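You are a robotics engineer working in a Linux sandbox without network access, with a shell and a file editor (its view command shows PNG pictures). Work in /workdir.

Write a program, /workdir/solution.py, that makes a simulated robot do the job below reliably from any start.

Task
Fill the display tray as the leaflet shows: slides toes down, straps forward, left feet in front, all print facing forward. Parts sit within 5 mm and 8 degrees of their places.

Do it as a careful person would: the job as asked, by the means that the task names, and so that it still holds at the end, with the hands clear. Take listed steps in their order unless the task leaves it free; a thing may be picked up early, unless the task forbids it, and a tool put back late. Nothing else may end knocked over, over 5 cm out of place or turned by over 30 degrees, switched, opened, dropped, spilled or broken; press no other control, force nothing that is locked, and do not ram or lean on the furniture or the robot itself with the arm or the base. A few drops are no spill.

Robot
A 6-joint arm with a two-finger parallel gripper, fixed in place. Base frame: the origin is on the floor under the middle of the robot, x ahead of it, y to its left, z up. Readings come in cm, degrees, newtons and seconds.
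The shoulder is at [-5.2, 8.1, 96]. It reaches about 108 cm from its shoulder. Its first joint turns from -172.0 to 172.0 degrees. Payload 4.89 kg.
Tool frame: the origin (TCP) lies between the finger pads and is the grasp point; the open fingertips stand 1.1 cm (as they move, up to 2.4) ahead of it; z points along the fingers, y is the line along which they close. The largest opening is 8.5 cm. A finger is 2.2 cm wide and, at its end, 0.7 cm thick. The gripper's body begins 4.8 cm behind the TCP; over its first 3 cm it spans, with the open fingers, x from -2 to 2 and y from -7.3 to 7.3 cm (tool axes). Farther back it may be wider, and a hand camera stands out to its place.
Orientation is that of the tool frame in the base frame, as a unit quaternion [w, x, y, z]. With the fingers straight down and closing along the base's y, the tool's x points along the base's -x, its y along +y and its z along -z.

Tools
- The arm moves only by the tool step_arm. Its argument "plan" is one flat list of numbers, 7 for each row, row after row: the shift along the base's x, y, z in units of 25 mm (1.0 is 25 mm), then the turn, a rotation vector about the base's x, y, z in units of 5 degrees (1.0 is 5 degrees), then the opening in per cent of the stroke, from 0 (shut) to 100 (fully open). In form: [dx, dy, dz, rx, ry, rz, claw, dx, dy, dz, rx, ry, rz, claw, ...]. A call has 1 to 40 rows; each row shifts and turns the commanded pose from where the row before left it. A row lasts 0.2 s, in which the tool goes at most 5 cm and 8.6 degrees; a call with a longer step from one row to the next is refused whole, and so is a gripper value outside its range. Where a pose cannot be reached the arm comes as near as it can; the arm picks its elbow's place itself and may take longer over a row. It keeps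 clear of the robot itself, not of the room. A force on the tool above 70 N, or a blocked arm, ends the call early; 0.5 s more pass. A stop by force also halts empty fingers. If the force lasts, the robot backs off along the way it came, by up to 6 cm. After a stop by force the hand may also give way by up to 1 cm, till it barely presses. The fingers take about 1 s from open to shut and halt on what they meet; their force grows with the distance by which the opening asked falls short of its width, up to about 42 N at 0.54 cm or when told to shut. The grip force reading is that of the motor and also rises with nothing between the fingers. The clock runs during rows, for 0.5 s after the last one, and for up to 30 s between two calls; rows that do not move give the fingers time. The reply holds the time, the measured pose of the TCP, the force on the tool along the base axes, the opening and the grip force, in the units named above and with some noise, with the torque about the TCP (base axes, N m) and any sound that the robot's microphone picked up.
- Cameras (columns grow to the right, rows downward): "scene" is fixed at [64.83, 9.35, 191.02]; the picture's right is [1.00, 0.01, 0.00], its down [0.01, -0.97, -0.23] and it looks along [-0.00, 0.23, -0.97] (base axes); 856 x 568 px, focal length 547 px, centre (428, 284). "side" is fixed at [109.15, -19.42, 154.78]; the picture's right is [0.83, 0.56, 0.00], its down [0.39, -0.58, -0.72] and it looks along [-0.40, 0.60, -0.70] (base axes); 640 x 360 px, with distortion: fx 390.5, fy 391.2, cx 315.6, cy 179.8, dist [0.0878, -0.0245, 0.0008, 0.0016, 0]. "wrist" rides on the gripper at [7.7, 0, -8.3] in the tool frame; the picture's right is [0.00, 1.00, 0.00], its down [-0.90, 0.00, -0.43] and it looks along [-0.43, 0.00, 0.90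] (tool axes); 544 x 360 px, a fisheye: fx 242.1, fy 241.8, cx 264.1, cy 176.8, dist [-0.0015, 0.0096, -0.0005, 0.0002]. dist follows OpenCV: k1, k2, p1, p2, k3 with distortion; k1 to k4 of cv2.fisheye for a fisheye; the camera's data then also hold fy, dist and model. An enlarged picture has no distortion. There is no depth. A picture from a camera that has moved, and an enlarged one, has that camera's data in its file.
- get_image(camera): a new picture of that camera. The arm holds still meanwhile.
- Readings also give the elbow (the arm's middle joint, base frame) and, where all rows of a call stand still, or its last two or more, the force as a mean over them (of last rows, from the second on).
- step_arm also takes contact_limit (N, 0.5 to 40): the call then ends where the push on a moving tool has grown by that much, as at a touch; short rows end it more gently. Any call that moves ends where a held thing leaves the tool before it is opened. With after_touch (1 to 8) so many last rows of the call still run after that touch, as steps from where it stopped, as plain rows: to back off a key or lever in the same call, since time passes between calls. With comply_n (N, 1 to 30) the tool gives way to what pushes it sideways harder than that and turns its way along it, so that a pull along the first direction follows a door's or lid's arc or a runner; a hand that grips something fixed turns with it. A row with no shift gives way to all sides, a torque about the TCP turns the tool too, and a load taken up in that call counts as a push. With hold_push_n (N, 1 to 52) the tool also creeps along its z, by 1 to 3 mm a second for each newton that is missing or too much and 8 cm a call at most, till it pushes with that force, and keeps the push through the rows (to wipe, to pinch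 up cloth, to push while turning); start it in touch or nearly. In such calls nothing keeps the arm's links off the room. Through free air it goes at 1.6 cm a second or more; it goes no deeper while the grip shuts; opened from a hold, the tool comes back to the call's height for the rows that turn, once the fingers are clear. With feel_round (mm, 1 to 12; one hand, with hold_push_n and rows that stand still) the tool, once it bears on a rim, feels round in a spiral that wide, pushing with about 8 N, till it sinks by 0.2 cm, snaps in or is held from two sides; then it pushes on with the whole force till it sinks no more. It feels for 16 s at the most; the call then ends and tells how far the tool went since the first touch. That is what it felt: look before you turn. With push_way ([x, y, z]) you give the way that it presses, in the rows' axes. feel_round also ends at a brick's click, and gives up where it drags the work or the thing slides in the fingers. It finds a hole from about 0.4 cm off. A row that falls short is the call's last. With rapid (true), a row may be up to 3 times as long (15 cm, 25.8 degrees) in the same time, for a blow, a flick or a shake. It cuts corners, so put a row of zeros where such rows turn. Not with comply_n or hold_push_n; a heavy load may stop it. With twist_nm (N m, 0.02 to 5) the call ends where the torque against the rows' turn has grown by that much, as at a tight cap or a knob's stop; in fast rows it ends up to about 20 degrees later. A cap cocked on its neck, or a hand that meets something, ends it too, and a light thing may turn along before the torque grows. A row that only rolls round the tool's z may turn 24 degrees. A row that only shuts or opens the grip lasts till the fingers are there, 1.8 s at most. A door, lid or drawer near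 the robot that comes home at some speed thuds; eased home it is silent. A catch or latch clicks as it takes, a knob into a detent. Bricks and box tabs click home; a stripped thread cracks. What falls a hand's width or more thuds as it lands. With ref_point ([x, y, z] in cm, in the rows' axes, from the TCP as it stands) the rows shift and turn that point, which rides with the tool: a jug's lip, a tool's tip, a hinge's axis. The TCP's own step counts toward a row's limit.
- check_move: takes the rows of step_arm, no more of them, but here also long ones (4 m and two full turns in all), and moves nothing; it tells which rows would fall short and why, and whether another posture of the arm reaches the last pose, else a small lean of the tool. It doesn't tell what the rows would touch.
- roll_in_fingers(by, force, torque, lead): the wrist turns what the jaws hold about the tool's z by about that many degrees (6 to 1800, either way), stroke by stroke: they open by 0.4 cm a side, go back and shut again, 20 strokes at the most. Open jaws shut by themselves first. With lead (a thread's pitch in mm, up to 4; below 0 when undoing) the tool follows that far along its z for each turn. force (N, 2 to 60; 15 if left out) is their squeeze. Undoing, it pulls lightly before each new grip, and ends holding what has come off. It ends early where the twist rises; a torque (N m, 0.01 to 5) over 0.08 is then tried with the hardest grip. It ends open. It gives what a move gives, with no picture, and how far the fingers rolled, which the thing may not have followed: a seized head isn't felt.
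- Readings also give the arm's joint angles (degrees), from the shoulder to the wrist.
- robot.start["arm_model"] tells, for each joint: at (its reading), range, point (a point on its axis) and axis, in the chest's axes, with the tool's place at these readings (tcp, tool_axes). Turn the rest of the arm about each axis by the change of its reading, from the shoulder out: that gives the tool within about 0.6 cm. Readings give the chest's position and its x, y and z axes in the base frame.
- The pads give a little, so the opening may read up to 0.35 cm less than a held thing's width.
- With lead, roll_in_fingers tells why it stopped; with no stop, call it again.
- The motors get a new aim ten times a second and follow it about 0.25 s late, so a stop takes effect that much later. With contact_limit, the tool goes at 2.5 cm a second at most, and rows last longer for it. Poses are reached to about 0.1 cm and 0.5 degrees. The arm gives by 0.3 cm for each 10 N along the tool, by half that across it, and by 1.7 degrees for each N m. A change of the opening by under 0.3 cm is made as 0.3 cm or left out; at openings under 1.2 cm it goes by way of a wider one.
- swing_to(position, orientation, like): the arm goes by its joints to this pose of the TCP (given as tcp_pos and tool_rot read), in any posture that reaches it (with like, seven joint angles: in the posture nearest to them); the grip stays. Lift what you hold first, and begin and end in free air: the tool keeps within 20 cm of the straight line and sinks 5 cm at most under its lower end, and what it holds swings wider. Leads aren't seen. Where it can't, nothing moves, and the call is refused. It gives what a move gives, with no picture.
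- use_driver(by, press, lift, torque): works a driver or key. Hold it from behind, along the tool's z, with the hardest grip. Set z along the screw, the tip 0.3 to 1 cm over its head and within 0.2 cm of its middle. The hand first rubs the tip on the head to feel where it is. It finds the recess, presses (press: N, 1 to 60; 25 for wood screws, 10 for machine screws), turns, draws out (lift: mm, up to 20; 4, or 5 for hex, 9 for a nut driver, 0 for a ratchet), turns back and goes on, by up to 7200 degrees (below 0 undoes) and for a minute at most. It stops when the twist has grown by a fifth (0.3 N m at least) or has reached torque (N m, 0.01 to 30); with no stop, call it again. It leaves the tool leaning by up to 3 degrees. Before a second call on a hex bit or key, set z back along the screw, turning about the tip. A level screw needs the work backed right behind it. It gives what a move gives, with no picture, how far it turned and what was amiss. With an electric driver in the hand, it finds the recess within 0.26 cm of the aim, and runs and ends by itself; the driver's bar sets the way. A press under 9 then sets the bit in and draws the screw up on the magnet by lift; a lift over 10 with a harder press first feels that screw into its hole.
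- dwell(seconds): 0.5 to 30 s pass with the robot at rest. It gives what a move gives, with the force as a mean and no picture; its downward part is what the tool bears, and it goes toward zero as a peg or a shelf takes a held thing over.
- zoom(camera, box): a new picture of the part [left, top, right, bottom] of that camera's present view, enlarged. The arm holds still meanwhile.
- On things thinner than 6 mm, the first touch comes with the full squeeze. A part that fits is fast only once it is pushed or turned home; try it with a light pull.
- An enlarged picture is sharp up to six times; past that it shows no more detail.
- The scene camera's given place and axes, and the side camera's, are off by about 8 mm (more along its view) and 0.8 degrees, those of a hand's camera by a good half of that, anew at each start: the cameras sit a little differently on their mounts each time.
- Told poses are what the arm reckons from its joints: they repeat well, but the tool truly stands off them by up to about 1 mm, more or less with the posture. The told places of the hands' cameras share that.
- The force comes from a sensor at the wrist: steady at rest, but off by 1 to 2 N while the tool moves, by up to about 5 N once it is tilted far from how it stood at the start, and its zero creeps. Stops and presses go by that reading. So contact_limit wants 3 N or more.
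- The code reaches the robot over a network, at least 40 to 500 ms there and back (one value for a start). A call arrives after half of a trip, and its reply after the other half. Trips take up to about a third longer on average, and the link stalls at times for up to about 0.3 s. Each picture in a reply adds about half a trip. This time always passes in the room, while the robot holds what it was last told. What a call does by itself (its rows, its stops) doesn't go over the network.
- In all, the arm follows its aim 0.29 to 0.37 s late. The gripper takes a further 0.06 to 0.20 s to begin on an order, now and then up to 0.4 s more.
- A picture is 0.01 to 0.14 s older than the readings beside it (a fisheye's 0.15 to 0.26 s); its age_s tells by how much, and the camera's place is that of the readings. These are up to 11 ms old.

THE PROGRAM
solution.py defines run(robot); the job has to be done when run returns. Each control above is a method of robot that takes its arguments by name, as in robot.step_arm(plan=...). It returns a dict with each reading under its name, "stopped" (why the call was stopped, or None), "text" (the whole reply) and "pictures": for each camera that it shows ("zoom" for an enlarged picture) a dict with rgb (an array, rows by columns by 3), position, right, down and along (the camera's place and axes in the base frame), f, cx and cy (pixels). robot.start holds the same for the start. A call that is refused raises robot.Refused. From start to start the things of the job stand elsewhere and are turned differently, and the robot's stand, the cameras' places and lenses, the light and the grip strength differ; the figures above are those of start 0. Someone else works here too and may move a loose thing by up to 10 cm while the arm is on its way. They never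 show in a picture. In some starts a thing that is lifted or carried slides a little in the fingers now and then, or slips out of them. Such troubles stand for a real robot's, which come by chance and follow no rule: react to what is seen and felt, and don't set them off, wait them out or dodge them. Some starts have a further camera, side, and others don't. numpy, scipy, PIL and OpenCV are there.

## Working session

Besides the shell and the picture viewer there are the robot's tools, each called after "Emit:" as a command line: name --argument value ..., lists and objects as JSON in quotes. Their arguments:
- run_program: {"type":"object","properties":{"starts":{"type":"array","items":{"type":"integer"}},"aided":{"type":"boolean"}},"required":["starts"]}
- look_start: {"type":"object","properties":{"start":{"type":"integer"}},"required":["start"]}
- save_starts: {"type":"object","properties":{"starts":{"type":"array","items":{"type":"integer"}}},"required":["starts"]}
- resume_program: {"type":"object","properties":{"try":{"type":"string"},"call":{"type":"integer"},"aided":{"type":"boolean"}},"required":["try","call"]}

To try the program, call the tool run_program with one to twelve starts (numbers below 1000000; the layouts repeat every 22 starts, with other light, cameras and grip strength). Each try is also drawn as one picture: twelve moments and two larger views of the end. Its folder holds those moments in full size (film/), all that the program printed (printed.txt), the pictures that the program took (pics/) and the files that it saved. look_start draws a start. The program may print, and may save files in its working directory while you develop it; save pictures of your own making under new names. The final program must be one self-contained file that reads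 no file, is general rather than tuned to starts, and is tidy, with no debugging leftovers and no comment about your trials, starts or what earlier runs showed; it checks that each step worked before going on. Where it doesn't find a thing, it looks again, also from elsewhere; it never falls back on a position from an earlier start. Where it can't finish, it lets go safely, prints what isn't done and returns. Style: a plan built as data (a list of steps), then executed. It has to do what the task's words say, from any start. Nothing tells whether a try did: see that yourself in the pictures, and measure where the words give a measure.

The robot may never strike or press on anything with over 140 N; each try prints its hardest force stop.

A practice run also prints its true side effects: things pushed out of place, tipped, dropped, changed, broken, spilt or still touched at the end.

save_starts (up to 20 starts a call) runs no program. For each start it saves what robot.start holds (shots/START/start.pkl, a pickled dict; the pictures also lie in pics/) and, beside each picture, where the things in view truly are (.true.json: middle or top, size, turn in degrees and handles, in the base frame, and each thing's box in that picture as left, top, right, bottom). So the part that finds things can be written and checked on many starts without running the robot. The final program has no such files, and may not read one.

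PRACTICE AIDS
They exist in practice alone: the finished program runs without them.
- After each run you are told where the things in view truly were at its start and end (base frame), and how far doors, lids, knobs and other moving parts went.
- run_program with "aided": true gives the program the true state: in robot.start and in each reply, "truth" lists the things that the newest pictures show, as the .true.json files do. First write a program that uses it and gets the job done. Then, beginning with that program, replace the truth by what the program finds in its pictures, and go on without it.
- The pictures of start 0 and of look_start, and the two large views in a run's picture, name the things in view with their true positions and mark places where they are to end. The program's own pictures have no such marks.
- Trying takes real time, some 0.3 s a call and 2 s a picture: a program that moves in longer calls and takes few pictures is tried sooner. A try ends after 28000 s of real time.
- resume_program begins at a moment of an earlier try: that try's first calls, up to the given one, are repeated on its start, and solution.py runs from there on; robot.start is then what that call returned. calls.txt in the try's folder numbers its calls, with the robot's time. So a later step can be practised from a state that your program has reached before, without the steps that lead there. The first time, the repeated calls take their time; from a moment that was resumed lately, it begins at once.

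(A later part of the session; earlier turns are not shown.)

```bash
cd /workdir && cat src/b_vision.py src/c_things.py
```

```text
# --------------------------------------------------------------------------------------- vision

# Limits of sqrt(red) - sqrt(green) and of sqrt(blue) - sqrt(green), with the wood as white balance.
COLOURS = {
    "blue": [(-9, -0.4, 0.6, 9)], "pink": [(1.3, 4.0, -0.6, 1.05)], "green": [(-9, -0.2, -9, -1.1)],
    "orange": [(2.15, 4.4, -9, -1.8), (0.6, 4.4, -9, -2.85)], "purple": [(0.25, 2.1, 1.05, 9)],
    "red": [(3.7, 12, -2.3, 1.0)], "wood": [(0.65, 2.35, -2.9, -0.95)], "grey": [(-0.45, 0.95, -1.2, 0.45)],
}
WOOD_TINT = np.array([0.27, 0.0, -0.40])         # log of red, green and blue over green


@dataclass
class Camera:
    """What is learnt about a camera: the error of its mount, and its white balance."""
    error: np.ndarray = field(default_factory=lambda: np.zeros(6))
    gain: np.ndarray = field(default_factory=lambda: np.ones(3, np.float32))

    def balance(self, views):
        pixels = np.log(np.vstack([view.rgb[::3, ::3].reshape(-1, 3) for view in views]) + 4)
        tint = pixels - pixels[:, [1]]
        wood = tint[np.all(abs(tint - WOOD_TINT) < (0.2, 1, 0.22), axis=1)]
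        if len(wood) > 500:
            self.gain = np.exp(WOOD_TINT - np.median(wood, axis=0)).astype(np.float32)


class View:
    """An undistorted picture with its camera's pose. A picture from the hand also has the tool's."""

    def __init__(self, picture, camera, tool=None, gap=None):
        self.rgb = cv2.GaussianBlur(picture["rgb"].astype(np.float32), (0, 0), 0.7)
        self.focal, self.centre = picture["f"], np.array([picture["cx"], picture["cy"]]) - 0.5
        axes = Rotation.from_matrix(np.array([picture[k] for k in ("right", "down", "along")]).T).as_matrix()
        self.told = frame(picture["position"] if tool is None else apply(tool, CAMERA), axes)
        self.camera, self.tool, self._channels = camera, tool, {}
        self.free = np.ones(self.rgb.shape[:2], np.uint8)
        if tool is not None:
            self._mask_hand(gap)

    @property
    def pose(self):
        return self.told @ nudge(self.camera.error)

    def pixels(self, local):
        """Where points, given in the camera's frame, lie in the picture."""
        return self.focal * local[..., :2] / np.maximum(local[..., 2:], 0.5) + self.centre

    def _mask_hand(self, gap):
        tip, pad = fingertip(gap), gap / 2
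        finger = [corners((-1.1, pad, tip - 3.8), (1.1, pad + 0.9, tip)),
                  np.vstack([corners((-1.4, pad + 0.2, tip - 3.2), (1.4, pad + 1.7, tip - 3.2)),
                             corners((-2, min(pad, 1), -6), (2, 6.6, -6))])]
        for part in finger + [part * (1, -1, 1) for part in finger] + [corners((-3, -4.5, -8), (3, 4.5, -4.4))]:
            shape = self.pixels(apply(inv(self.pose) @ self.tool, part))
            cv2.fillConvexPoly(self.free, cv2.convexHull(np.round(shape).astype(np.int32)), 0)

    def channel(self, name):
        """A picture of one quality: how well a colour is met, brightness, thin bright lines or all hues."""
        if name not in self._channels:
            root = np.sqrt(self.rgb * self.camera.gain)
            red, green, blue = np.moveaxis(root, 2, 0)
            if name in COLOURS:
                a, b = red - green, blue - green
                inside = [np.min([a - a0, a1 - a, b - b0, b1 - b], axis=0) for a0, a1, b0, b1 in COLOURS[name]]
                image = np.clip(0.5 + np.max(inside, axis=0) / 0.7, 0, 1)
            elif name == "bright":
                image = root.mean(2) / 1.5
            elif name == "rim":
                image = np.maximum(blue - 0.7 * red, 1.5) / 1.2
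            elif name == "line":
                size = 2 * int(0.5 * self.focal / (at(self.pose)[2] - TABLE - 8)) + 3
                hill = cv2.morphologyEx(self.channel("bright"), cv2.MORPH_TOPHAT, np.ones((size, size)))
                image = np.tanh(2.5 * hill) * self.channel("wood")
            elif name == "plain":
                lines = self.line_distances.min(0)
                image = self.channel("wood") * np.clip(lines / 6, 0, 1)
            else:
                image = np.dstack([root.mean(2) / 1.5, (red - green) / 1.5, (blue - green) / 1.5])
            self._channels[name] = np.ascontiguousarray(image, np.float32)
        return self._channels[name]

    @cached_property
    def line_distances(self):
        """For each of eight directions, the pixels' distance from the nearest straight edge that runs that way."""
        bright, _, blue = np.moveaxis(self.channel("hues"), 2, 0)
        finder = cv2.createLineSegmentDetector(cv2.LSD_REFINE_NONE, 0.7, 0.6, 1.1)
        found = [finder.detect(np.clip(image, 0, 255).astype(np.uint8))[0] for image in (24 * bright, 150 + 50 * blue)]
        sheets = np.ones((8, *bright.shape), np.uint8)
        for start, end in (line.reshape(2, 2) for lines in found if lines is not None for line in lines):
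            if norm(end - start) > 12:
                for k in (-0.5, 0.5):
                    cv2.line(sheets[round(bearing(end - start) / 22.5 + k) % 8], *np.int32(np.round([start, end])), 0)
        return np.array([cv2.distanceTransform(sheet, cv2.DIST_L2, 3) for sheet in sheets])

    def flattened(self, image, plane, half, step):
        """The image laid onto a plane, as a square map round the plane's origin, with rows along y."""
        local = inv(self.pose) @ plane @ shift(-half * step, -half * step)
        lens = np.array([[self.focal, 0, self.centre[0]], [0, self.focal, self.centre[1]], [0, 0, 1]])
        mapping = lens @ np.c_[local[:3, :2] * step, at(local)]
        size = 2 * half + 1
        flat = cv2.warpPerspective(image, mapping, (size, size), flags=cv2.INTER_LINEAR | cv2.WARP_INVERSE_MAP)
        return flat * (np.add.outer(np.arange(size) * mapping[2, 1], np.arange(size) * mapping[2, 0]) > -mapping[2, 2])


def plan_view(views, name, plane, half, step):
    """The mean of the views' channel on a plane, and how many of them show each spot."""
    total = sum(view.flattened(view.channel(name) * view.free, plane, half, step) for view in views)
    count = sum(view.flattened(view.free.astype(np.float32), plane, half, step) for view in views)
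    return total / np.maximum(count, 1), count


def scan(views, pattern, centre, radius, yaws, step, count=1):
    """The best (score, pose) on the table for a pattern of level patches.

    A patch is (channel, height, x0, x1, y0, y1, weight), and adds its weighted mean to the score.
    """
    inner = int(radius / step)
    half = inner + int(max(np.hypot(max(map(abs, p[2:4])), max(map(abs, p[4:6]))) for p in pattern) / step) + 2
    maps = {key: plan_view(views, key[0], shift(centre[0], centre[1], TABLE + key[1]), half, step)[0]
            for key in {patch[:2] for patch in pattern}}
    found = []
    for yaw in yaws:
        spin = cv2.getRotationMatrix2D((half, half), float(yaw), 1)
        sums = {key: cv2.integral(cv2.warpAffine(image, spin, image.shape), sdepth=cv2.CV_32F)
                for key, image in maps.items()}
        score = np.zeros((2 * inner + 1,) * 2, np.float32)
        for patch in pattern:
            x0, x1, y0, y1 = (half - inner + round(v / step) + k for v, k in zip(patch[2:6], (0, 1, 0, 1)))
            a, b, c, d = (sums[patch[:2]][y:y + len(score), x:x + len(score)] for y in (y0, y1) for x in (x0, x1))
            score += (d - b - c + a) * (patch[6] / ((x1 - x0) * (y1 - y0)))
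        for _ in range(count):
            _, best, _, spot = cv2.minMaxLoc(score)
            offset = (np.array(spot) - inner) * step
            found.append((best, shift(centre[0], centre[1], TABLE) @ turn(Z, yaw) @ shift(*offset)))
            cv2.circle(score, spot, int(3 / step), -9, -1)
    kept = []
    for best, pose in sorted(found, key=lambda item: -item[0]):
        if all(norm(at(pose) - at(other)) > 3 for _, other in kept):
            kept.append((best, pose))
    return kept[:count]


def edge(start, end, out, step=0.4):
    """Marks along a straight edge: rows of a point, the edge's way and the way out of the thing."""
    start, end = np.array(start, float), np.array(end, float)
    count = max(2, round(norm(end - start) / step))
    points = start + (np.arange(count)[:, None] + 0.5) / count * (end - start)
    return np.c_[points, np.tile(np.r_[unit(end - start), out], (count, 1))]


def strip(start, end, across, width=0.3, step=0.4):
    """Marks along both sides of a narrow face."""
    return np.vstack([edge(start + side * across * width / 2, end + side * across * width / 2, side * across, step)
                      for side in (-1, 1)])


def outline(parts, eye, step=0.3):
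    """Marks along the outline of a union of convex parts, as seen from eye."""
    ahead = unit(np.vstack(parts).mean(0) - eye)
    first = unit(np.cross(ahead, np.eye(3)[np.argmin(abs(ahead))]))
    axes = np.c_[first, np.cross(ahead, first), ahead]

    def flat(points):
        local = (points - eye) @ axes
        return local[:, :2] / np.maximum(local[:, 2:], 0.5)

    rings = [part[cv2.convexHull(flat(part).astype(np.float32), returnPoints=False)[:, 0]] for part in parts]
    marks = []
    for ring in rings:
        sides = np.roll(ring, -1, 0) - ring
        ends = np.cumsum(norm(np.cross(sides, unit(ring - eye)), axis=1))
        starts, along = np.r_[0, ends[:-1]], np.arange(step / 2, ends[-1], step)
        k = np.searchsorted(ends, along)
        points = ring[k] + sides[k] * ((along - starts[k]) / (ends[k] - starts[k]))[:, None]
        out = unit(np.cross(sides[k], points - eye))
        probes, clear = flat(points + 0.05 * out), np.ones(len(k), bool)
        for other in rings:
            shape = flat(other)
            way, offset = np.roll(shape, -1, 0) - shape, probes[:, None] - shape
            clear &= np.any(way[:, 0] * offset[..., 1] - way[:, 1] * offset[..., 0] < 0, axis=1)
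        marks.append(np.c_[points, unit(sides[k]), out][clear])
    return np.vstack(marks)


def free_share(eye, points, boxes):
    """How far along the way from eye to each point the first box is met; 1 where none is."""
    share = np.ones(len(points))
    for pose, low, high in boxes:
        start, end = apply(inv(pose), eye), apply(inv(pose), points)
        times = (np.array([low, high])[:, None] - start) / (end - start + 1e-9)
        enter, leave = np.maximum(times.min(0).max(1), 0), times.max(0).min(1)
        share = np.where(enter < leave, np.minimum(share, enter), share)
    return share


def unhidden(cues, boxes):
    """The cues without the marks that lie behind boxes, which are given in the same frame."""
    return lambda eye: [(name, marks[free_share(eye, marks[:, :3], boxes) == 1]) for name, marks in cues(eye)]


def find_edges(view, name, local, marks, reach):
    """Look across each mark for a drop of the channel (for "hues": any change) within reach.

    Returns, for the marks in sight, their points, the edges' pixels, the normals, the pixels per cm
    and whether an edge was found.
    """
    points = apply(local, marks[:, :3])
    spot = view.pixels(points)
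    way = unit(view.pixels(points + 0.02 * marks[:, 3:6] @ local[:3, :3].T) - spot)
    normal = way[:, ::-1] * (-1, 1)
    outer = view.pixels(points + 0.02 * marks[:, 6:9] @ local[:3, :3].T) - spot
    normal *= np.where(np.sum(outer * normal, axis=1, keepdims=True) < 0, -1, 1)
    shown = (points[:, 2] > 3) & (map_coordinates(view.free, spot[:, ::-1].T, order=0) > 0)
    points, spot, way, normal = points[shown], spot[shown], way[shown], normal[shown]
    scale = view.focal / points[:, 2]
    if not len(points):
        return marks[shown, :3], spot, normal, scale, scale > 0
    ticks = np.arange(-12, 13)
    pitch = np.maximum(reach * scale, 2.5) / 9
    lines = (spot[:, None] + (pitch[:, None] * ticks)[..., None] * normal[:, None]).astype(np.float32)
    profile = sum(cv2.remap(view.channel(name), lines + np.float32(k * way[:, None]), None, cv2.INTER_LINEAR,
                            borderMode=cv2.BORDER_REPLICATE) for k in (-2, -1, 0, 1, 2)) / 5
    drop = profile[:, :-4] - profile[:, 4:]
    drop = norm(drop, axis=2) if drop.ndim == 3 else drop
    peak = (drop[:, 1:-1] >= drop[:, :-2]) & (drop[:, 1:-1] > drop[:, 2:])
    k = np.argmax(np.sqrt(np.maximum(drop[:, 1:-1], 0)) * peak * np.exp(-0.5 * (ticks[3:-3] / 8) ** 2), axis=1)
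    before, top, after = (drop[np.arange(len(k)), k + j] for j in range(3))
    offset = ticks[3:-3][k] + np.clip(0.5 * (before - after) / np.minimum(before - 2 * top + after, -1e-6), -1, 1)
    found = peak[np.arange(len(k)), k] & (top > 0.1)
    return marks[shown, :3], spot + (offset * pitch)[:, None] * normal, normal, scale, found


def adjust(views, cues, placing, spread, reaches):
    """Vary numbers, from 0 and within their spread, till a model's edges lie on those in the views.

    placing(numbers, view) gives the model's pose in the camera's frame, and cues(eye) its pairs of
    channel and marks. Returns the numbers, and the share of the marks that then lie on an edge.
    """
    spread = np.array(spread, float)
    numbers, loose = np.zeros(len(spread)), np.flatnonzero(spread)
    for reach in reaches:
        groups = []
        for view in views:
            local = placing(numbers, view)
            rows = [find_edges(view, name, local, marks, reach) for name, marks in cues(at(inv(local)))]
            groups.append([np.concatenate(column) for column in zip(*rows)])
        scale, found = (np.concatenate([group[k] for group in groups]) for k in (3, 4))

        def misses(values):
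            return np.concatenate([np.sum((view.pixels(apply(placing(values, view), points)) - edges) * normal, axis=1)
                                   for view, (points, edges, normal, _, _) in zip(views, groups)])

        miss = misses(numbers)
        slope = np.array([(misses(numbers + 1e-3 * np.eye(len(spread))[k]) - miss) / 1e-3 for k in loose]).T
        width, change = np.maximum(0.45 * reach * scale, 1.0), np.zeros(len(loose))
        for _ in range(4):
            weight = found / (1 + ((miss + slope @ change) / width) ** 2) ** 2 / (2 * width) ** 2
            stiffness = slope.T @ (slope * weight[:, None]) + np.diag(spread[loose] ** -2)
            change = -np.linalg.solve(stiffness, slope.T @ (weight * miss) + numbers[loose] / spread[loose] ** 2)
        numbers[loose] += change
    close = found & (abs(miss + slope @ change) < np.maximum(0.08 * scale, 1.0))
    return numbers, close.sum() / max(len(close), 30)


def fit(views, cues, pose, spread, reaches=(0.8, 0.5, 0.3, 0.2, 0.12, 0.12), held=False):
    """Refine the pose of a thing, in the room or (held) in the tool's frame. Also gives the share that fits."""
    start = {view: inv(view.pose) @ (view.tool @ pose if held else pose) for view in views}
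    numbers, share = adjust(views, cues, lambda values, view: start[view] @ nudge(values), spread, reaches)
    return pose @ nudge(numbers), share


def share_of(result):
    return result[1]


@dataclass
class Appearance:
    """What a thing looks like, however it lies.
< truncated lines 280-324 >
...cal[:, :3, 3]), axis=1)
        face = np.where(facing > 0, area(thing.patches, 0.9), area(thing.others, 0.9))
        spot, (row, column), shown = project(thing.marks[:, :3])
        way = project(thing.marks[:, :3] + thing.marks[:, 3:6])[0] - spot
        sheet = np.round(bearing(np.moveaxis(way, 2, 0)) / 22.5).astype(int) % 8
        near = 1 / (1 + (view.line_distances[sheet, row, column] / slack) ** 2)
        edges = np.mean((near - 0.3) * shown * np.minimum(norm(way, axis=2) / 5, 1), axis=1)
        return edges + face * np.minimum(2 * abs(facing), 0.8)

    def score(self, poses, slack=2.5):
        return np.mean([self.evidence(*pair, poses, slack) for pair in zip(self.views, self.depths)], axis=0)

    def varied(self, poses, reach, angle):
        """Each pose shifted and turned about its middle at random, and kept over the table."""
        change = self.random.normal(size=(len(poses), 6)) * self.random.uniform(0.1, 1, (len(poses), 6))
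        poses, middle = poses.copy(), self.body.mean(0)
        places = poses[:, :3, :3] @ middle + poses[:, :3, 3] + reach * change[:, :3]
        poses[:, :3, :3] = poses[:, :3, :3] @ Rotation.from_rotvec(angle * change[:, 3:], degrees=True).as_matrix()
        poses[:, :3, 3] = places - poses[:, :3, :3] @ middle
        poses[:, 2, 3] = np.maximum(poses[:, 2, 3], TABLE - (poses[:, 2, :3] @ self.body.T).min(1))
        return poses

    def best(self, seeds, count):
        """The best poses that differ from each other, starting near the seeds and far round them."""
        seeds = np.array(seeds)[np.arange(15000) % len(seeds)]
        poses = np.vstack([self.varied(seeds, *spread) for spread in ((2, 15), (6, 60), (10, 150), (16, 150))])
        scores = np.hstack([self.score(batch, 12) for batch in np.split(poses, 20)])
        for keep, rounds, reach, angle, slack in self.STAGES:
            poses = poses[np.argsort(-scores)[:keep]]
            scores = self.score(poses, slack)
            for _ in range(rounds):
                trials = self.varied(poses, reach, angle)
                gains = self.score(trials, slack) - scores
                poses[gains > 0], scores = trials[gains > 0], scores + np.maximum(gains, 0)
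        found = []
        for pose in poses[np.argsort(-scores)]:
            if all(abs(apply(pose, self.body) - apply(other, self.body)).max() > 2 for other in found):
                found.append(pose)
        return found[:count]


# --------------------------------------------------------------------------------------- things

TABLE = 74.0
ON_TABLE = (3, 3, 0, 0, 0, 15)                   # spread of a pose that only slides and turns

# The tray's origin lies on the table under its middle, with x to the right and y to the rear.
TRAY_X, TRAY_Y, WALL, RIM, BACK_RIM, FLOOR = 13.75, 6.1, 0.3, 10.1, 11.3, 0.4
TRAY_PARTS = [corners((-TRAY_X, -TRAY_Y, 0), (TRAY_X, TRAY_Y, RIM)),
              corners((WALL - TRAY_X, TRAY_Y - WALL, 0), (TRAY_X - WALL, TRAY_Y, BACK_RIM))]
TRAY_WALLS = [((-TRAY_X, y0, 0), (TRAY_X, y1, z)) for y0, y1, z in
              ((-TRAY_Y, TRAY_Y, FLOOR), (-TRAY_Y, WALL - TRAY_Y, RIM), (5.1, 5.4, RIM), (TRAY_Y - WALL, TRAY_Y, BACK_RIM))]
TRAY_WALLS += [((x, -TRAY_Y, 0), (x + WALL, TRAY_Y, RIM)) for x in (-TRAY_X, TRAY_X - WALL)]
TRAY_RIM = np.vstack(
    [strip(np.array([-13, y, z]), np.array([13, y, z]), Y) for y, z in ((-5.95, RIM), (5.25, RIM), (5.95, BACK_RIM))]
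    + [strip(np.array([x, -5.6, RIM]), np.array([x, 4.9, RIM]), X, step=0.25) for x in (-13.6, 13.6)])
TRAY_PATTERN = [("blue", z, -13.5, 13.5, -5.9, 5.9, 0.3) for z in (1, RIM)]
TRAY_PATTERN += [("blue", z, -13.5, 13.5, -6.1, -5.8, 0.15) for z in (1, RIM - 0.5)]
TRAY_PATTERN += [("blue", RIM, *side, 0.1) for side in ((-13.7, -13.4, -6, 6), (13.4, 13.7, -6, 6))]
TRAY_PATTERN += [("blue", BACK_RIM - 0.3, -13.5, 13.5, 5.7, 6.0, 0.1)]
TRAY_PATTERN += [("blue", z, *side, -0.1) for z in (1, RIM) for side in
                 ((-15.5, -14.2, -6, 6), (14.2, 15.5, -6, 6), (-13, 13, -8, -6.6), (-13, 13, 7.2, 8.5))]


def tray_outline(eye):
    return [("blue", outline(TRAY_PARTS, eye, 0.5))]


def tray_rim(eye):
    return [("rim", TRAY_RIM)]


# A slide's origin lies under its middle, with y toward the toe. Rows of a right sole: y, left and right side.
SOLE = np.array([(-7.43, -0.4, 0.4), (-7.2, -1.1, 1.05), (-6.9, -1.55, 1.5), (-6.5, -1.85, 1.8), (-6, -2.05, 2.0),
                 (-5, -2.2, 2.17), (-3, -2.2, 2.2), (-1.3, -2.33, 2.33), (0, -2.55, 2.5), (2, -2.9, 2.78),
                 (3.5, -2.97, 2.8), (5, -2.9, 2.6), (6, -2.62, 2.22), (6.5, -2.35, 1.9), (7, -1.85, 1.4),
                 (7.28, -1.35, 0.9), (7.45, -0.65, 0.25)])


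def slide_parts(foot):
    """The heel, the forefoot and the strap as convex parts."""
    rim = np.vstack([SOLE[:, [2, 0]], SOLE[::-1, [1, 0]]])
    inward = unit(np.roll(rim, -1, 0) - np.roll(rim, 1, 0))[:, ::-1] * (-1, 1)
    spring = 0.055 * np.maximum(rim[:, 1] - 4.3, 0) ** 2
    rings = np.array([np.c_[rim + inset * inward, z + spring] for z, inset in
                      ((0.05, 0.6), (0.45, 0.22), (0.9, 0.02), (1.35, 0), (1.7, 0.13), (1.95, 0.4))])
    arc = np.radians(np.arange(0, 181, 15))
    rise = np.sin(arc) ** 0.8
    strap = np.vstack([np.c_[x + half * np.cos(arc), y + lean * rise, 1.6 + (top - 1.6) * rise] for x, half, y, lean, top in
                       ((0, 2.38, -1.3, 0.45, 4.72), (-0.08, 2.78, 4.1, -0.35, 3.55))])
    parts = [rings[:, rim[:, 1] <= -3].reshape(-1, 3), rings[:, abs(rim[:, 1] + 2) < 1.1].reshape(-1, 3),
             rings[:, rim[:, 1] > -2].reshape(-1, 3), strap]
    return [part * (1 if foot == "right" else -1, 1, 1) for part in parts]


SLIDE_PARTS = {foot: slide_parts(foot) for foot in ("left", "right")}


def slide_pattern(colour):
    inside = [(-1.8, 1.8, -7, -1.5, 0.45), (-2.4, 2.4, -1.5, 6.5, 0.55)]
    outside = [(-3.6, -2.8, -7, -2), (2.8, 3.6, -7, -2), (-4.4, -3.6, 0, 7), (3.6, 4.4, 0, 7), (-2, 2, -9, -8),
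               (-2, 2, 8, 9)]
    return [(colour, 1.7, *patch) for patch in inside] + [(colour, 1.7, *patch, -0.12) for patch in outside]


def slide_cues(colour, foot):
    return lambda eye: [(colour, outline(SLIDE_PARTS[foot], eye))]


def slide_appearance(colour, foot):
    rim = np.vstack([SOLE[[0, 3, 5, 7, 9, 11, 13, 16]][:, [side, 0]] for side in (1, 2)])
    rim = np.c_[rim, np.zeros(len(rim))] * (1 if foot == "right" else -1, 1, 1)
    inside = [0.95 * rim + 0.5 * Z, 0.95 * rim + 1.6 * Z, SLIDE_PARTS[foot][3][2::2] - 0.15 * Z]
    beside = [rim * (1.4, 1.15, 1) + Z, grid([0], [-6, -3, 6.5], [-2, 5]), grid([-3, 3], [1], [-1.5, 5.5])]
    return Appearance([(colour, np.vstack(inside))], [(colour, np.vstack(beside))])


def read_foot(view, pose):
    """How well the print on a slide's heel matches each of the two words."""
    def sharpened(image):
        return image - cv2.GaussianBlur(image, (0, 0), 4)

    heel = sharpened(view.flattened(view.channel("bright"), pose @ shift(0, -5.8, 1.4), 50, 0.04)[::-1])
    match = {}
    for foot, size in (("left", (56, 16)), ("right", (57, 13))):
        word = cv2.putText(np.zeros((120, 500), np.uint8), foot.upper(), (20, 100), cv2.FONT_HERSHEY_SIMPLEX, 3, 255, 11)
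        x, y, w, h = cv2.boundingRect(word)
        word = cv2.resize(word[y:y + h, x:x + w].astype(np.float32), size, interpolation=cv2.INTER_AREA)
        word = -cv2.GaussianBlur(np.pad(word, ((1, 1), (0, 0))), (0, 0), 0.8)[:, 7:-7]
        match[foot] = cv2.matchTemplate(heel[32:70, 18:83], sharpened(word), cv2.TM_CCOEFF_NORMED).max()
    return match


# Cards, clips and the star stand upright: the origin is the middle of the top edge, x runs along it
# and the print faces -y.
LONG, SHORT, HEADER = 13.4, 5.4, 13.3            # half lengths
DIVIDER_HEIGHT, HEADER_HEIGHT, HOLDER_HEIGHT, STAND = 9.5, 16.55, 2.4, 0.5
CARD_WEIGHT = 0.0012                             # N for each square cm
COLUMN, RACK_PITCH, DIVIDER_Y = 6.8, 3.5, -0.35
LONG_SLOTS, SHORT_SLOTS = [(x, -0.6, -4.7) for x in (-COLUMN, 0, COLUMN)], [(0, -4.8, -8.9)]


def card_ring(half, height, cut):
    """The corners of a card, in order. Those at the top are cut off."""
    side = np.array([(half - cut, 0, 0), (half, 0, -cut), (half, 0, -height)])
    return np.vstack([side, side[::-1] * (-1, 1, 1)])


def card_appearance(ring, slots, front=None):
    """Slots are rows of x and the heights of their two ends."""
    half, _, bottom = ring[2]
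    marks = [edge(a, b, Y, 2.2 + half / 12) for a, b in zip(ring, np.roll(ring, -1, 0)) if norm(b - a) > 1]
    marks += [edge((x, 0, a), (x, 0, b), Y, 1.5) for x, a, b in slots]
    plain = [("plain", grid(half * np.array([-0.88, -0.63, -0.25, 0.25, 0.63, 0.88]), [0],
                            bottom * np.array([0.12, 0.37, 0.63, 0.88])))]
    return Appearance(front or plain, plain, np.vstack(marks))


def card_cues(ring, slots, printed):
    """All the edges of a card that lies in the open."""
    body = np.vstack([ring - 0.15 * Y, ring + 0.15 * Y])
    marks = [strip(np.array([x, 0, a]), np.array([x, 0, b]), X, 0.34, 0.25) for x, a, b in slots]
    return lambda eye: [("hues", np.vstack([outline([body], eye, 0.4), *marks]))] + (header_print(eye) if printed else [])


def card_ends(half, eye, top, bottom):
    """Marks along the upright edges of a card, between two heights."""
    marks = outline([corners((-half, -0.15, bottom), (half, 0.15, top))], eye, 0.15)
    return marks[(marks[:, 2] > bottom + 0.01) & (abs(marks[:, 0]) > half - 0.01)]


def divider_cues(half, depth=7.0):
    top = strip(-X * (half - 0.2), X * (half - 0.2), Y)

    def cues(eye):
        marks = [card_ends(half, eye, 0, -depth)]
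        if half == LONG and abs(eye[1]) > 6:
            marks += [strip(np.array([x, 0, -1.0]), np.array([x, 0, -3.5]), X, 0.34, 0.3) for x in (-COLUMN, 0, COLUMN)]
        return [("bright", top), ("hues", np.vstack(marks))]
    return cues


def divider_pattern(half, rows=(0,)):
    height, share = STAND + DIVIDER_HEIGHT, 1 / len(rows)
    patches = [(-half, half, -0.1, 0.1, 1), (-half, half, -0.7, -0.4, -0.5), (-half, half, 0.4, 0.7, -0.5),
               (-half - 2, -half - 0.4, -0.1, 0.1, -0.15), (half + 0.4, half + 2, -0.1, 0.1, -0.15)]
    return [("line", height, x0, x1, y + y0, y + y1, weight * share) for y in rows for x0, x1, y0, y1, weight in patches]


HEADER_PATTERN = [("red", 14.2, -6, 6, -0.3, 0.3, 1.2), ("blue", 5.5, -12.5, 12.5, -0.3, 0.3, 0.2),
                  ("blue", 7.2, -12.5, 12.5, -0.3, 0.3, 0.3)]
HEADER_PATTERN += [("grey", z, -12.5, 12.5, -0.2, 0.2, 0.2) for z in (9.9, 12.3, 16.3)]
HEADER_PATTERN += [(name, z, x - 0.5, x + 0.5, -0.3, 0.3, weight) for side in (-1, 1) for name, z, x, weight in
                   (("blue", 7.2, side * 12.4, 0.1), ("blue", 7.2, side * 14, -0.1), ("red", 14.2, side * 8.3, -0.3))]


def wave(height, swing, crest, period):
    x = np.arange(-12.8, 13, 0.4)
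    points = np.c_[x, np.full_like(x, -0.15), height + swing * np.cos(2 * np.pi * (x - crest) / period)]
    way = unit(np.gradient(points, axis=0))
    return np.c_[points, way, np.cross(way, Y)]


HEADER_FRONT = [("grey", grid([-11.5, -9, 9, 11.5], [0], [-1.4, -4, -6.8])),
                ("blue", grid([-12, -7, -2.3, 2.3, 7, 12], [0], [-11, -15.2]))]
HEADER_TOP = strip(-X * 11.8, X * 11.8, Y)
HEADER_WAVES = np.vstack([wave(-8.15, 0.4, 2.2, 8.87), wave(-9.7, 0.3, 5.0, 6.65)])
HEADER_LOGO = np.vstack([edge((-6.6, -0.15, -1.9), (-6.6, -0.15, -4), -X, 0.15),
                         edge((6.65, -0.15, -2.9), (6.65, -0.15, -4), X, 0.15)])


def header_print(eye):
    return [("hues", HEADER_WAVES), ("red", HEADER_LOGO)] if eye[1] < -3.5 else []


def header_cues(eye):
    sides = card_ends(HEADER, eye, -1.3, -10.5)
    return [("hues", np.vstack([HEADER_TOP, sides[sides[:, 2] < -1.4]]))] + header_print(eye)


# The origin of a clip, and of the star, is the top of the block that joins its legs.
CLIP_HALF, CLIP_BLOCK, CLIP_ON_RAIL, RAIL_PITCH, STAR_MIDDLE, STAR_RADIUS = 1.8, 0.4, 4.6, 5.5, 1.85, 2.25


def clip_body(half):
    return np.array([(x, y, z) for x in (-half, half) for y, z in ((-0.35, 0), (0.35, 0), (0.35, -2.2), (-0.35, -3))])


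STAR_PARTS = [clip_body(1.0)] + [
    np.array([(r * np.sin(np.radians(a)), y, STAR_MIDDLE + r * np.cos(np.radians(a))) for y in (-0.15, 0.15)
              for r, a in ((0, 0), (1.75, k - 18), (STAR_RADIUS, k), (1.75, k + 18))]) for k in range(0, 360, 36)]


def clip_parts(colour):
    return STAR_PARTS if colour == "red" else [clip_body(CLIP_HALF)]


def clip_cues(colour):
    return lambda eye: [(colour, outline(clip_parts(colour), eye, 0.12))]


def clip_appearance(colour):
    body, *rays = clip_parts(colour)
    inside, beside = ([body.mean(0) + share * (body - body.mean(0)) for share in shares] for shares in
                      ((0.9, 0.5), ((1.5, 1, 0.6), (1.5, 1, 1.5))))
    if rays:
        ring = np.array([ray[2] for ray in rays]) * (1, 0, 1) - STAR_MIDDLE * Z
        inside.append(0.8 * ring + STAR_MIDDLE * Z)
        beside = [beside[0], 1.3 * ring[ring[:, 2] > -1] + STAR_MIDDLE * Z]
    return Appearance([(colour, np.vstack(inside))], [(colour, np.vstack(beside))])


def clip_pattern(colour):
    half, top = 1.0 if colour == "red" else CLIP_HALF, CLIP_ON_RAIL
    pattern = [(top - 0.3, 0.2 - half, half - 0.2, -0.2, 0.2, 0.5), (top - 2.4, 0.2 - half, half - 0.2, -0.4, -0.2, 0.5),
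               (top - 4, -half, half, -0.9, -0.4, -0.3)]
    pattern += [(top - 1.5, x - 0.5, x + 0.5, -0.3, 0.1, -0.25) for x in (-half - 0.9, half + 0.9)]
    if colour == "red":
        pattern += [(top + 3.0, -1, 1, -0.1, 0.1, 0.3), (top + 0.8, -1.5, 1.5, -0.1, 0.1, 0.3)]
    pattern += [(top + (4.6 if colour == "red" else 0), -half, half, 0.9, 1.8, -0.3)]
    return [(colour, *patch) for patch in pattern]


CLIP_FACE = np.vstack([edge((-1.7, -0.35, -3), (1.7, -0.35, -3), -Z, 0.12)]
                      + [edge((side * CLIP_HALF, -0.35, -0.7), (side * CLIP_HALF, -0.35, -2.9), side * X, 0.12)
                         for side in (-1, 1)])

# The leaflet leans back from the middle of its lower edge.
LEAFLET_BOUNDS = [((-22.5, 0.55 * z - 0.5, 0), (22.5, 24, z + 4)) for z in range(0, 25, 4)]
LEAFLET_PATTERN = [("wood", 0, -21, 21, -2.5, -0.5, 1), ("grey", 0, -21, 21, 0.5, 2.5, 1), ("wood", 9, -20, 20, 4, 6, -1),
                   ("grey", 0, -30, -22.5, 0.5, 2.5, -0.7), ("grey", 0, -21, -17, 0.5, 2.5, 0.4),
                   ("blue", 9, -20, 20, 4, 12, 2)]

# Steel plates for another job lie beyond the rack. The origin is the middle of their left edge.
PLATES_BOUNDS = ((-0.5, -24, 0), (30, 24, 2.8))
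PLATES_PATTERN = [("grey", 2, 0.5, 3, -14, 14, 1), ("grey", 2, -3.5, -1, -14, 14, -1.3)]

# What the leaflet shows, in the tray's frame.
COLUMNS = {"pink": -1.5 * COLUMN, "green": -0.5 * COLUMN, "orange": 0.5 * COLUMN, "purple": 1.5 * COLUMN}
SHORT_SIDES = {"left": -1, "middle": 0, "right": 1}
SOLE_Y = {"right": 4.82, "left": -0.75}          # where the soles stand: right feet behind, left feet in front
SLOT_Y, SLOT_FLOOR, STAR_X = 5.6, 5.6, 10.1
```

```bash
cd /workdir && sed -n 275,330p src/b_vision.py; cat src/d_cell.py; cat src/g_job.py
```

```text
@dataclass
class Appearance:
    """What a thing looks like, however it lies.

    A patch is a channel and the points that have it. A coloured thing has patches on it and, as others,
    patches beside it. A card has patches on its front, others on its back, and marks along its edges.
    """
    patches: list
    others: list
    marks: np.ndarray = None


class Hunt:
    """Finds a thing that may lie in any pose, by scoring random poses and varying the best ones further."""

    # poses kept, rounds, cm and degrees of change, pixels by which edges may be off
    STAGES = ((2500, 10, 2.0, 16, 11), (800, 25, 1.2, 10, 7), (250, 50, 0.7, 6, 4), (80, 80, 0.35, 3, 2.5))

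    def __init__(self, appearance, views, boxes, decoys):
        """Nothing is sought behind the boxes, nor in line with the decoys, which are boxes too."""
        self.appearance, self.views, self.depths = appearance, views, []
        self.body = np.vstack([points for _, points in appearance.patches])
        self.random = np.random.default_rng(0)
        for view in views:
            rows, columns = view.free.shape
            rays = (grid(range(1, rows, 3), range(1, columns, 3))[:, ::-1] - view.centre) / view.focal
            eye, far = at(view.pose), apply(view.pose, 100 * np.c_[rays, np.ones(len(rays))])
            depth = 100 * free_share(eye, far, boxes) * (free_share(eye, far, decoys) == 1)
            depth = cv2.resize(depth.reshape((rows + 1) // 3, -1), (columns, rows), interpolation=cv2.INTER_NEAREST)
            self.depths.append(np.pad((depth * view.free)[1:-1, 1:-1], 1))

    def evidence(self, view, depth, poses, slack):
        """How much one view speaks for each pose. Hidden points add nothing."""
        local, thing = (inv(view.pose) @ poses).astype(np.float32), self.appearance

        def project(points):
            points = points.astype(np.float32) @ local[:, :3, :3].transpose(0, 2, 1) + local[:, None, :3, 3]
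            spot = view.pixels(points)
            column, row = np.moveaxis(np.clip(spot + 0.5, 0, np.array(depth.shape[::-1]) - 1).astype(int), 2, 0)
            return spot, (row, column), points[..., 2] < depth[row, column] + 0.7

        def area(patches, usual):
            return np.hstack([(view.channel(name)[index] - usual) * shown
                              for name, points in patches for _, index, shown in [project(points)]]).mean(1)

        if thing.marks is None:
            return area(thing.patches, 0.4) - 0.6 * area(thing.others, 0)
        facing = np.sum(local[:, :3, 1] * unit(local[:, :3, 3]), axis=1)
        face = np.where(facing > 0, area(thing.patches, 0.9), area(thing.others, 0.9))
        spot, (row, column), shown = project(thing.marks[:, :3])
        way = project(thing.marks[:, :3] + thing.marks[:, 3:6])[0] - spot
        sheet = np.round(bearing(np.moveaxis(way, 2, 0)) / 22.5).astype(int) % 8
        near = 1 / (1 + (view.line_distances[sheet, row, column] / slack) ** 2)
        edges = np.mean((near - 0.3) * shown * np.minimum(norm(way, axis=2) / 5, 1), axis=1)


# ------------------------------------------------------------------------------ moving and looking

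TABLE_BOX = (shift(z=TABLE), np.array([-200, -200, -9]), np.array([200, 200, 0]))


def dip(tool, *gaps):
    """How far the arm has to rise for the hand, at these openings, to stay clear of the table."""
    balls = np.vstack([np.r_[hand_balls(gap), np.c_[fingertips(gap), np.zeros(8)]] for gap in gaps])
    return max(0, 0.15 - clearance(tool, balls, [TABLE_BOX]))


class Thing:
    """Boxes that the arm keeps off. A thing stands on the table, or rides on another or on the arm."""

    def __init__(self, cell, *bounds):
        self.cell, self.bounds = cell, np.array(bounds, float)
        self.base = self.local = None
        cell.things.append(self)

    @property
    def pose(self):
        return self.local if self.base is None else self.base.pose @ self.local

    def locate(self, pose, base=None):
        self.base, self.local = base, pose if base is None else inv(base.pose) @ pose

    def boxes(self, seen_from=np.eye(4)):
        return [(inv(seen_from) @ self.pose, *box) for box in self.bounds]

    def points(self, step):
        return np.vstack([grid(*(span(a, b, step) for a, b in zip(*box))) for box in self.bounds])

    def height_at(self, pose):
        """How high over the table its lowest point is at this pose."""
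        return apply(pose, self.points(99))[:, 2].min() - TABLE


class Cell:
    """The arm, its cameras and what is known to stand round it."""

    def __init__(self, robot):
        self.robot, self.arm = robot, Arm(robot)
        self.wrist, self.overhead = Camera(), Camera()
        self.things = []

    @property
    def held(self):
        return next((thing for thing in self.things if thing.base is self.arm), None)

    def obstacles(self, *but, seen_from=np.eye(4)):
        but = (self.held, *but)
        return [box for thing in self.things if thing.local is not None and thing not in but
                for box in thing.boxes(seen_from)]

    def balls(self, gap):
        """Balls that cover the hand and what it holds."""
        if not self.held:
            return hand_balls(gap)
        points = apply(self.held.local, self.held.points(3.0))
        return np.vstack([hand_balls(self.arm.width), np.c_[points, np.full(len(points), 0.3)]])

    def room(self, tool, gap, *but):
        """How far the empty hand and the arm are, at this pose, from all but the given things."""
        return clearance(tool, hand_balls(gap), self.obstacles(*but)) if reachable(tool) else -99

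    def travel(self, goal, gap=STROKE):
        """Go to a pose over whatever stands in between. An empty hand opens to gap on the way."""
        arm = self.arm
        arm.gap = arm.gap if self.held else gap
        balls, start = self.balls(max(gap, min(arm.width, STROKE))), arm.pose
        boxes = self.obstacles() + [TABLE_BOX]
        at_ends = min(2.5, clearance(start, balls, boxes), clearance(goal, balls, boxes))
        routes = []
        for level in range(0 if norm(at(goal) - at(start)) < 12 else 18, 50, 4):
            up, down = ([pose] + [drawn_in(shift(z=rise) @ pose)
                                  for rise in span(0, max(0, TABLE + level - at(pose)[2]), 3.5)[1:]]
                        for pose in (start, goal))
            across = sweep_round(up[-1], down[-1])
            lack = max(wanted - clearance(pose, balls, boxes)
                       for poses, wanted in ((up + down, at_ends), (across, 2.5)) for pose in poses)
            routes.append((lack, up[1:] + across + down[-2::-1]))
            if lack < 0.1:
                break
        self.go(min(routes, key=lambda item: item[0])[1])

    def go(self, poses):
        if not self.arm.follow(poses):
            raise Trouble(f"the arm did not get through ({self.arm.stopped})")

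    def rise(self, height, step=2.0):
        self.go([drawn_in(pose, 0.4) for pose in straight(self.arm.pose, shift(z=height) @ self.arm.pose, step)])

    def lower(self, *goals, limit=5.0):
        """Go down through the poses, or till the hand meets something. Returns the height that is left."""
        legs = zip((self.arm.pose, *goals), goals)
        self.arm.follow([pose for leg in legs for pose in straight(*leg, 0.5)], touch=limit)
        return at(self.arm.pose)[2] - at(goals[-1])[2]

    def snap(self, target, radius):
        """A picture from the hand of a point's surroundings."""
        local = apply(inv(self.arm.pose @ shift(*CAMERA) @ turn(Y, -CAMERA_TILT) @ turn(Z, 90)), target)
        lens = self.robot.start["pictures"]["wrist"]
        size = np.array(lens["rgb"].shape[1::-1])
        half = np.clip(lens["f"] * np.arctan(radius / norm(local)), 45, size[1] / 2 - 1)
        spot = (lens["cx"], lens["cy"]) + lens["f"] * np.arctan2(norm(local[:2]), local[2]) * unit(local[:2])
        spot = np.clip(spot, half, size - half)
        reply = self.robot.zoom(camera="wrist", box=[float(v) for v in (*(spot - half), *(spot + half))])
        return View(reply["pictures"]["zoom"], self.wrist, self.arm.pose, self.arm.width)

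    def look(self, target, azimuth, pitch, distance, radius, roll=0.0):
        """Point the hand's camera at a target along an azimuth, pitch away from straight down."""
        place = target + distance * apply(turn(Z, azimuth) @ turn(Y, -pitch), Z)
        for _ in range(60):
            ahead, back = unit(target - place), -heading(azimuth + roll)
            back = unit(back - ahead * (back @ ahead))
            tool = frame(place, np.c_[back, np.cross(ahead, back), ahead]) @ turn(Y, 13) @ shift(*-CAMERA)
            if solve_arm(tool)[1] < 1:
                place = place - outward(place)
            elif solve_arm(tool)[0][1] < JOINT_RANGE[1, 0]:
                place = place + 2 * outward(place)
            elif not reachable(tool):
                azimuth += 10 if solve_arm(tool)[0][5] > 0 else -10
                place = place + outward(place)
            elif clearance(tool, self.balls(STROKE), self.obstacles()) < 3:
                place = place + 1.5 * Z
            else:
                self.travel(tool)
                return self.snap(target, radius)
        raise Trouble("there is no place to look from")

    def look_down(self, target, distance, radius):
        return self.look(target, bearing(outward(target)), 8, distance, radius)

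    def look_about(self, target, azimuths, pitch, distance, radius):
        """Views of a point from above and from several sides."""
        return [self.look(target, bearing(outward(target)) + azimuth, pitch if azimuth else 5, distance, radius)
                for azimuth in azimuths]

    def look_overhead(self):
        rows, columns = self.robot.start["pictures"]["scene"]["rgb"].shape[:2]
        return View(self.robot.zoom(camera="scene", box=[0, 0, columns, rows])["pictures"]["zoom"], self.overhead)


# ----------------------------------------------------------------------------------------- the job

class Job(Cell):
    """The tray, the parts and the steps that fill it."""

    def __init__(self, robot):
        super().__init__(robot)
        self.tray = Tray(self)
        self.unknown = Thing(self, ((-130, -130, 0), (130, 130, 18)))
        self.unknown.locate(shift(z=TABLE))
        self.leaflet = Thing(self, *LEAFLET_BOUNDS)
        self.overview, self.busy_with = [], None
        long_stand, header_stand = (Thing(self, ((-10, -1.8, 0), (10, 1.8, HOLDER_HEIGHT))) for _ in range(2))
        rack = Thing(self, ((-5.6, -5.4, 0), (5.6, 5.4, HOLDER_HEIGHT)))
        rail = Rail(self)
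        parts = [LongDivider(self, "long divider", long_stand), Header(self, "header", header_stand),
                 Star(self, "star", rail)]
        parts += [ShortDivider(self, f"{side} short divider", column, rack) for side, column in SHORT_SIDES.items()]
        parts += [Slide(self, f"{colour} {foot} slide", colour, foot) for colour in COLUMNS for foot in SOLE_Y]
        parts += [Clip(self, f"{colour} clip", colour, shift(x, WALL / 2 - TRAY_Y, RIM), rail)
                  for colour, x in COLUMNS.items()]
        self.parts = {part.name: part for part in parts}
        self.plates = Thing(self, PLATES_BOUNDS)

    def find_tray(self):
        for azimuth in (None, 0, 45, 90, -45, -90):
            if azimuth is None:
                view = self.look_overhead()
            else:
                view = self.look_down(SHOULDER + 70 * heading(azimuth) - 22 * Z, 48, 40)
            if self.tray.sight(view) and self.tray.sight(self.look_down(at(self.tray.pose), 48, 40)):
                self.overview = self.tray.calibrate()
            if self.overview:
                return
        raise Trouble("the tray is not to be found")

    def look_round(self, azimuth=0, pitch=12):
        return [self.tray.look(azimuth, pitch, 46, 34, spot=(x, 0, 2)) for x in (30, 0, -30)]

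    def lookouts(self, part):
        """Fresh sets of views in which to look for a part."""
        if part.pose is not None:
            yield self.look_about(at(on_table(part.pose)), (0, 10), 35, 42, 28)
        for azimuth, pitch in ((0, 12), (25, 35)):
            self.overview = self.look_round(azimuth, pitch)
            yield self.overview

    def survey(self):
        self.overview += self.look_round()
        for name in ("header", "long divider", "middle short divider", "star"):
            self.parts[name].stand(self.parts[name].candidates(self.overview)[0])
        behind, yaws = apply(self.tray.pose, (36, 20, 0)), yaw_of(self.tray.pose) + span(-24, 24, 3)
        self.leaflet.locate(scan(self.overview, LEAFLET_PATTERN, behind, 14, yaws, 0.5)[0][1])
        (score, pose), = scan(self.overview, PLATES_PATTERN, apply(self.tray.pose, (52, -6, 0)), 10, yaws, 0.5)
        self.plates.locate(pose if score > 0.3 else None)
        self.unknown.locate(None)
        spots = [(slide, pose) for slide in (self.parts[f"{colour} left slide"] for colour in COLUMNS)
                 for pose in slide.candidates(self.overview)[:2]]
        for slide, pose in sorted(spots, key=lambda spot: -bearing(outward(at(spot[1])))):
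            slide.examine(pose)
        rail = self.parts["star"].holder
        _, found = rail.inspect()
        for colour in COLUMNS:
            self.parts[f"{colour} clip"].locate(found.get(colour, rail.pose) @ shift(z=CLIP_ON_RAIL))

    def bare_spots(self, part):
        """Poses, nearest first, at which a part's footprint lies on bare table."""
        half, step, centre = 120, 0.5, at(self.tray.pose)
        table = sum(plan_view(self.overview, name, shift(*centre), half, step)[0] for name in ("wood", *COLUMNS))
        taken = cv2.erode(cv2.blur(np.minimum(table, 1).astype(np.float32), (4, 4)), np.ones((4, 4))) < 0.55
        points = centre + step * (grid(range(2 * half + 1), range(2 * half + 1), [half])[:, [1, 0, 2]] - half)
        taken |= distance_to(points + 0.5 * Z, self.obstacles(part)).reshape(taken.shape) < 0.6
        spots, place = [], apply(part.pose, part.middle)
        for swing in range(-165, 181, 15):
            yaw, footprint = yaw_of(self.tray.pose) + swing, np.zeros((61, 61), np.uint8)
            cv2.fillConvexPoly(footprint, np.int32(cv2.boxPoints(((30.5, 30.5), np.divide(part.footprint, step), yaw))), 1)
            bare = cv2.dilate(taken.astype(np.uint8), footprint, borderValue=1)[::4, ::4] == 0
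            spots += [(norm(point - place) + abs(swing) / 8, shift(*point) @ turn(Z, yaw))
                      for point in points.reshape(*taken.shape, 3)[::4, ::4][bare]]
        return [pose for _, pose in sorted(spots, key=lambda item: item[0])]

    def draw_tray_near(self):
        """Slide the tray toward the robot if the header or the star could not be reached in their places."""
        tray, divider = self.tray, self.parts["long divider"]
        for _ in range(3):
            lack = 0.6 - min(solve_arm(shift(z=part.stages[-1][0][0]) @ part.target @ part.usual.pose)[1]
                             for part in (self.parts["header"], self.parts["star"]))
            if lack <= 0:
                return
            boxes, inward = self.obstacles(tray, divider, divider.holder), bearing(-outward(at(tray.pose)))
            points = apply(tray.pose, tray.points(1.5))
            ways = [(lack + 0.4) / np.cos(np.radians(a)) * heading(inward + a) for a in (0, 12, -12, 24, -24)]
            tray.drag(max(ways, key=lambda way: min(2.5, distance_to(points + way, boxes).min())))
        raise Trouble("the tray stays out of reach")

    def install(self, *names):
        """Put those of these parts in their places that aren't there yet, the easiest first."""
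        while waiting := [self.parts[name] for name in names if not self.parts[name].done]:
            if self.busy_with not in waiting:
                self.busy_with = max(waiting, key=lambda part: part.ease())
            if not any(self.busy_with.advance() for _ in range(12)):
                raise Trouble("it does not sit well")
            self.busy_with = None

    def review(self):
        """Look over the filled tray, and mark each part that doesn't seem to sit well as not done."""
        left, above, front, right = self.tray.views(((-90, 38), (0, 5), (0, 50), (90, 38)), 35, 21)
        for part in self.parts.values():
            if not isinstance(part, Divider):
                part.judge([left, above, right] if isinstance(part, Slide) else [above, front])

    def persist(self, action, arguments):
        """Do a step of the plan, and take it up again after each trouble. Returns the last trouble if it fails."""
        trouble = None
        for _ in range(TRIES):
            try:
                if trouble:
                    self.recover()
                return action(self, *arguments)
            except Exception as error:
                trouble = f"{self.busy_with.name}: {error}" if self.busy_with else str(error)
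        return trouble

    def note_loss(self):
        """Feel whether the fingers still hold their part. If not, it is astray."""
        part = self.held
        if part:
            with suppress(EmptyHand):
                self.arm.grip(0)
                return
            part.locate(part.pose, astray=True)
        self.arm.grip(max(self.arm.gap, min(self.arm.width + 1.5, STROKE)))

    def recover(self):
        """After a trouble: get clear, and find the tray again."""
        self.note_loss()
        self.arm.follow([drawn_in(pose) for pose in straight(self.arm.pose, shift(z=6) @ self.arm.pose, 1.5)], touch=15)
        if self.unknown.pose is None:
            self.tray.find()

    def give_up(self):
        """Set down whatever the fingers hold, on bare table if it can be, and lift the hand clear."""
        self.note_loss()
        if part := self.held:
            with suppress(Trouble):
                way = next((at(spot) - apply(part.pose, part.middle) for spot in self.bare_spots(part)), np.zeros(3))
                self.travel(drawn_in(shift(*way[:2], 4 - part.height_at(part.pose)) @ self.arm.pose))
            with suppress(Trouble):
                self.lower(shift(z=-part.height_at(part.pose)) @ self.arm.pose)
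            part.locate(part.pose)
            self.arm.grip(STROKE)
        with suppress(Trouble):
            self.rise(10)


TRIES = 9
SHORT_DIVIDERS = [f"{side} short divider" for side in SHORT_SIDES]
RIGHT_FEET, LEFT_FEET, CLIPS = ([f"{colour} {kind}" for colour in COLUMNS] for kind in ("right slide", "left slide", "clip"))
PLAN = [
    ("find the tray", Job.find_tray, []),
    ("find the parts", Job.survey, []),
    ("long divider", Job.install, ["long divider"]),
    ("tray within reach", Job.draw_tray_near, []),
    ("short dividers", Job.install, SHORT_DIVIDERS),
    ("right feet in the back row", Job.install, RIGHT_FEET),
    ("left feet in the front row", Job.install, LEFT_FEET),
    ("size clips", Job.install, CLIPS),
    ("header", Job.install, ["header"]),
    ("star", Job.install, ["star"]),
    ("look over the tray", Job.review, []),
    ("put right what has shifted", Job.install, RIGHT_FEET + LEFT_FEET + CLIPS + ["header", "star"]),
]


def run(robot):
    job = Job(robot)
    for number, (_, action, arguments) in enumerate(PLAN):
        if trouble := job.persist(action, arguments):
            job.give_up()
            print(f"Stopped ({trouble}). Not done: {', '.join(step[0] for step in PLAN[number:])}.")
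            return
    print("The tray is filled.")
```

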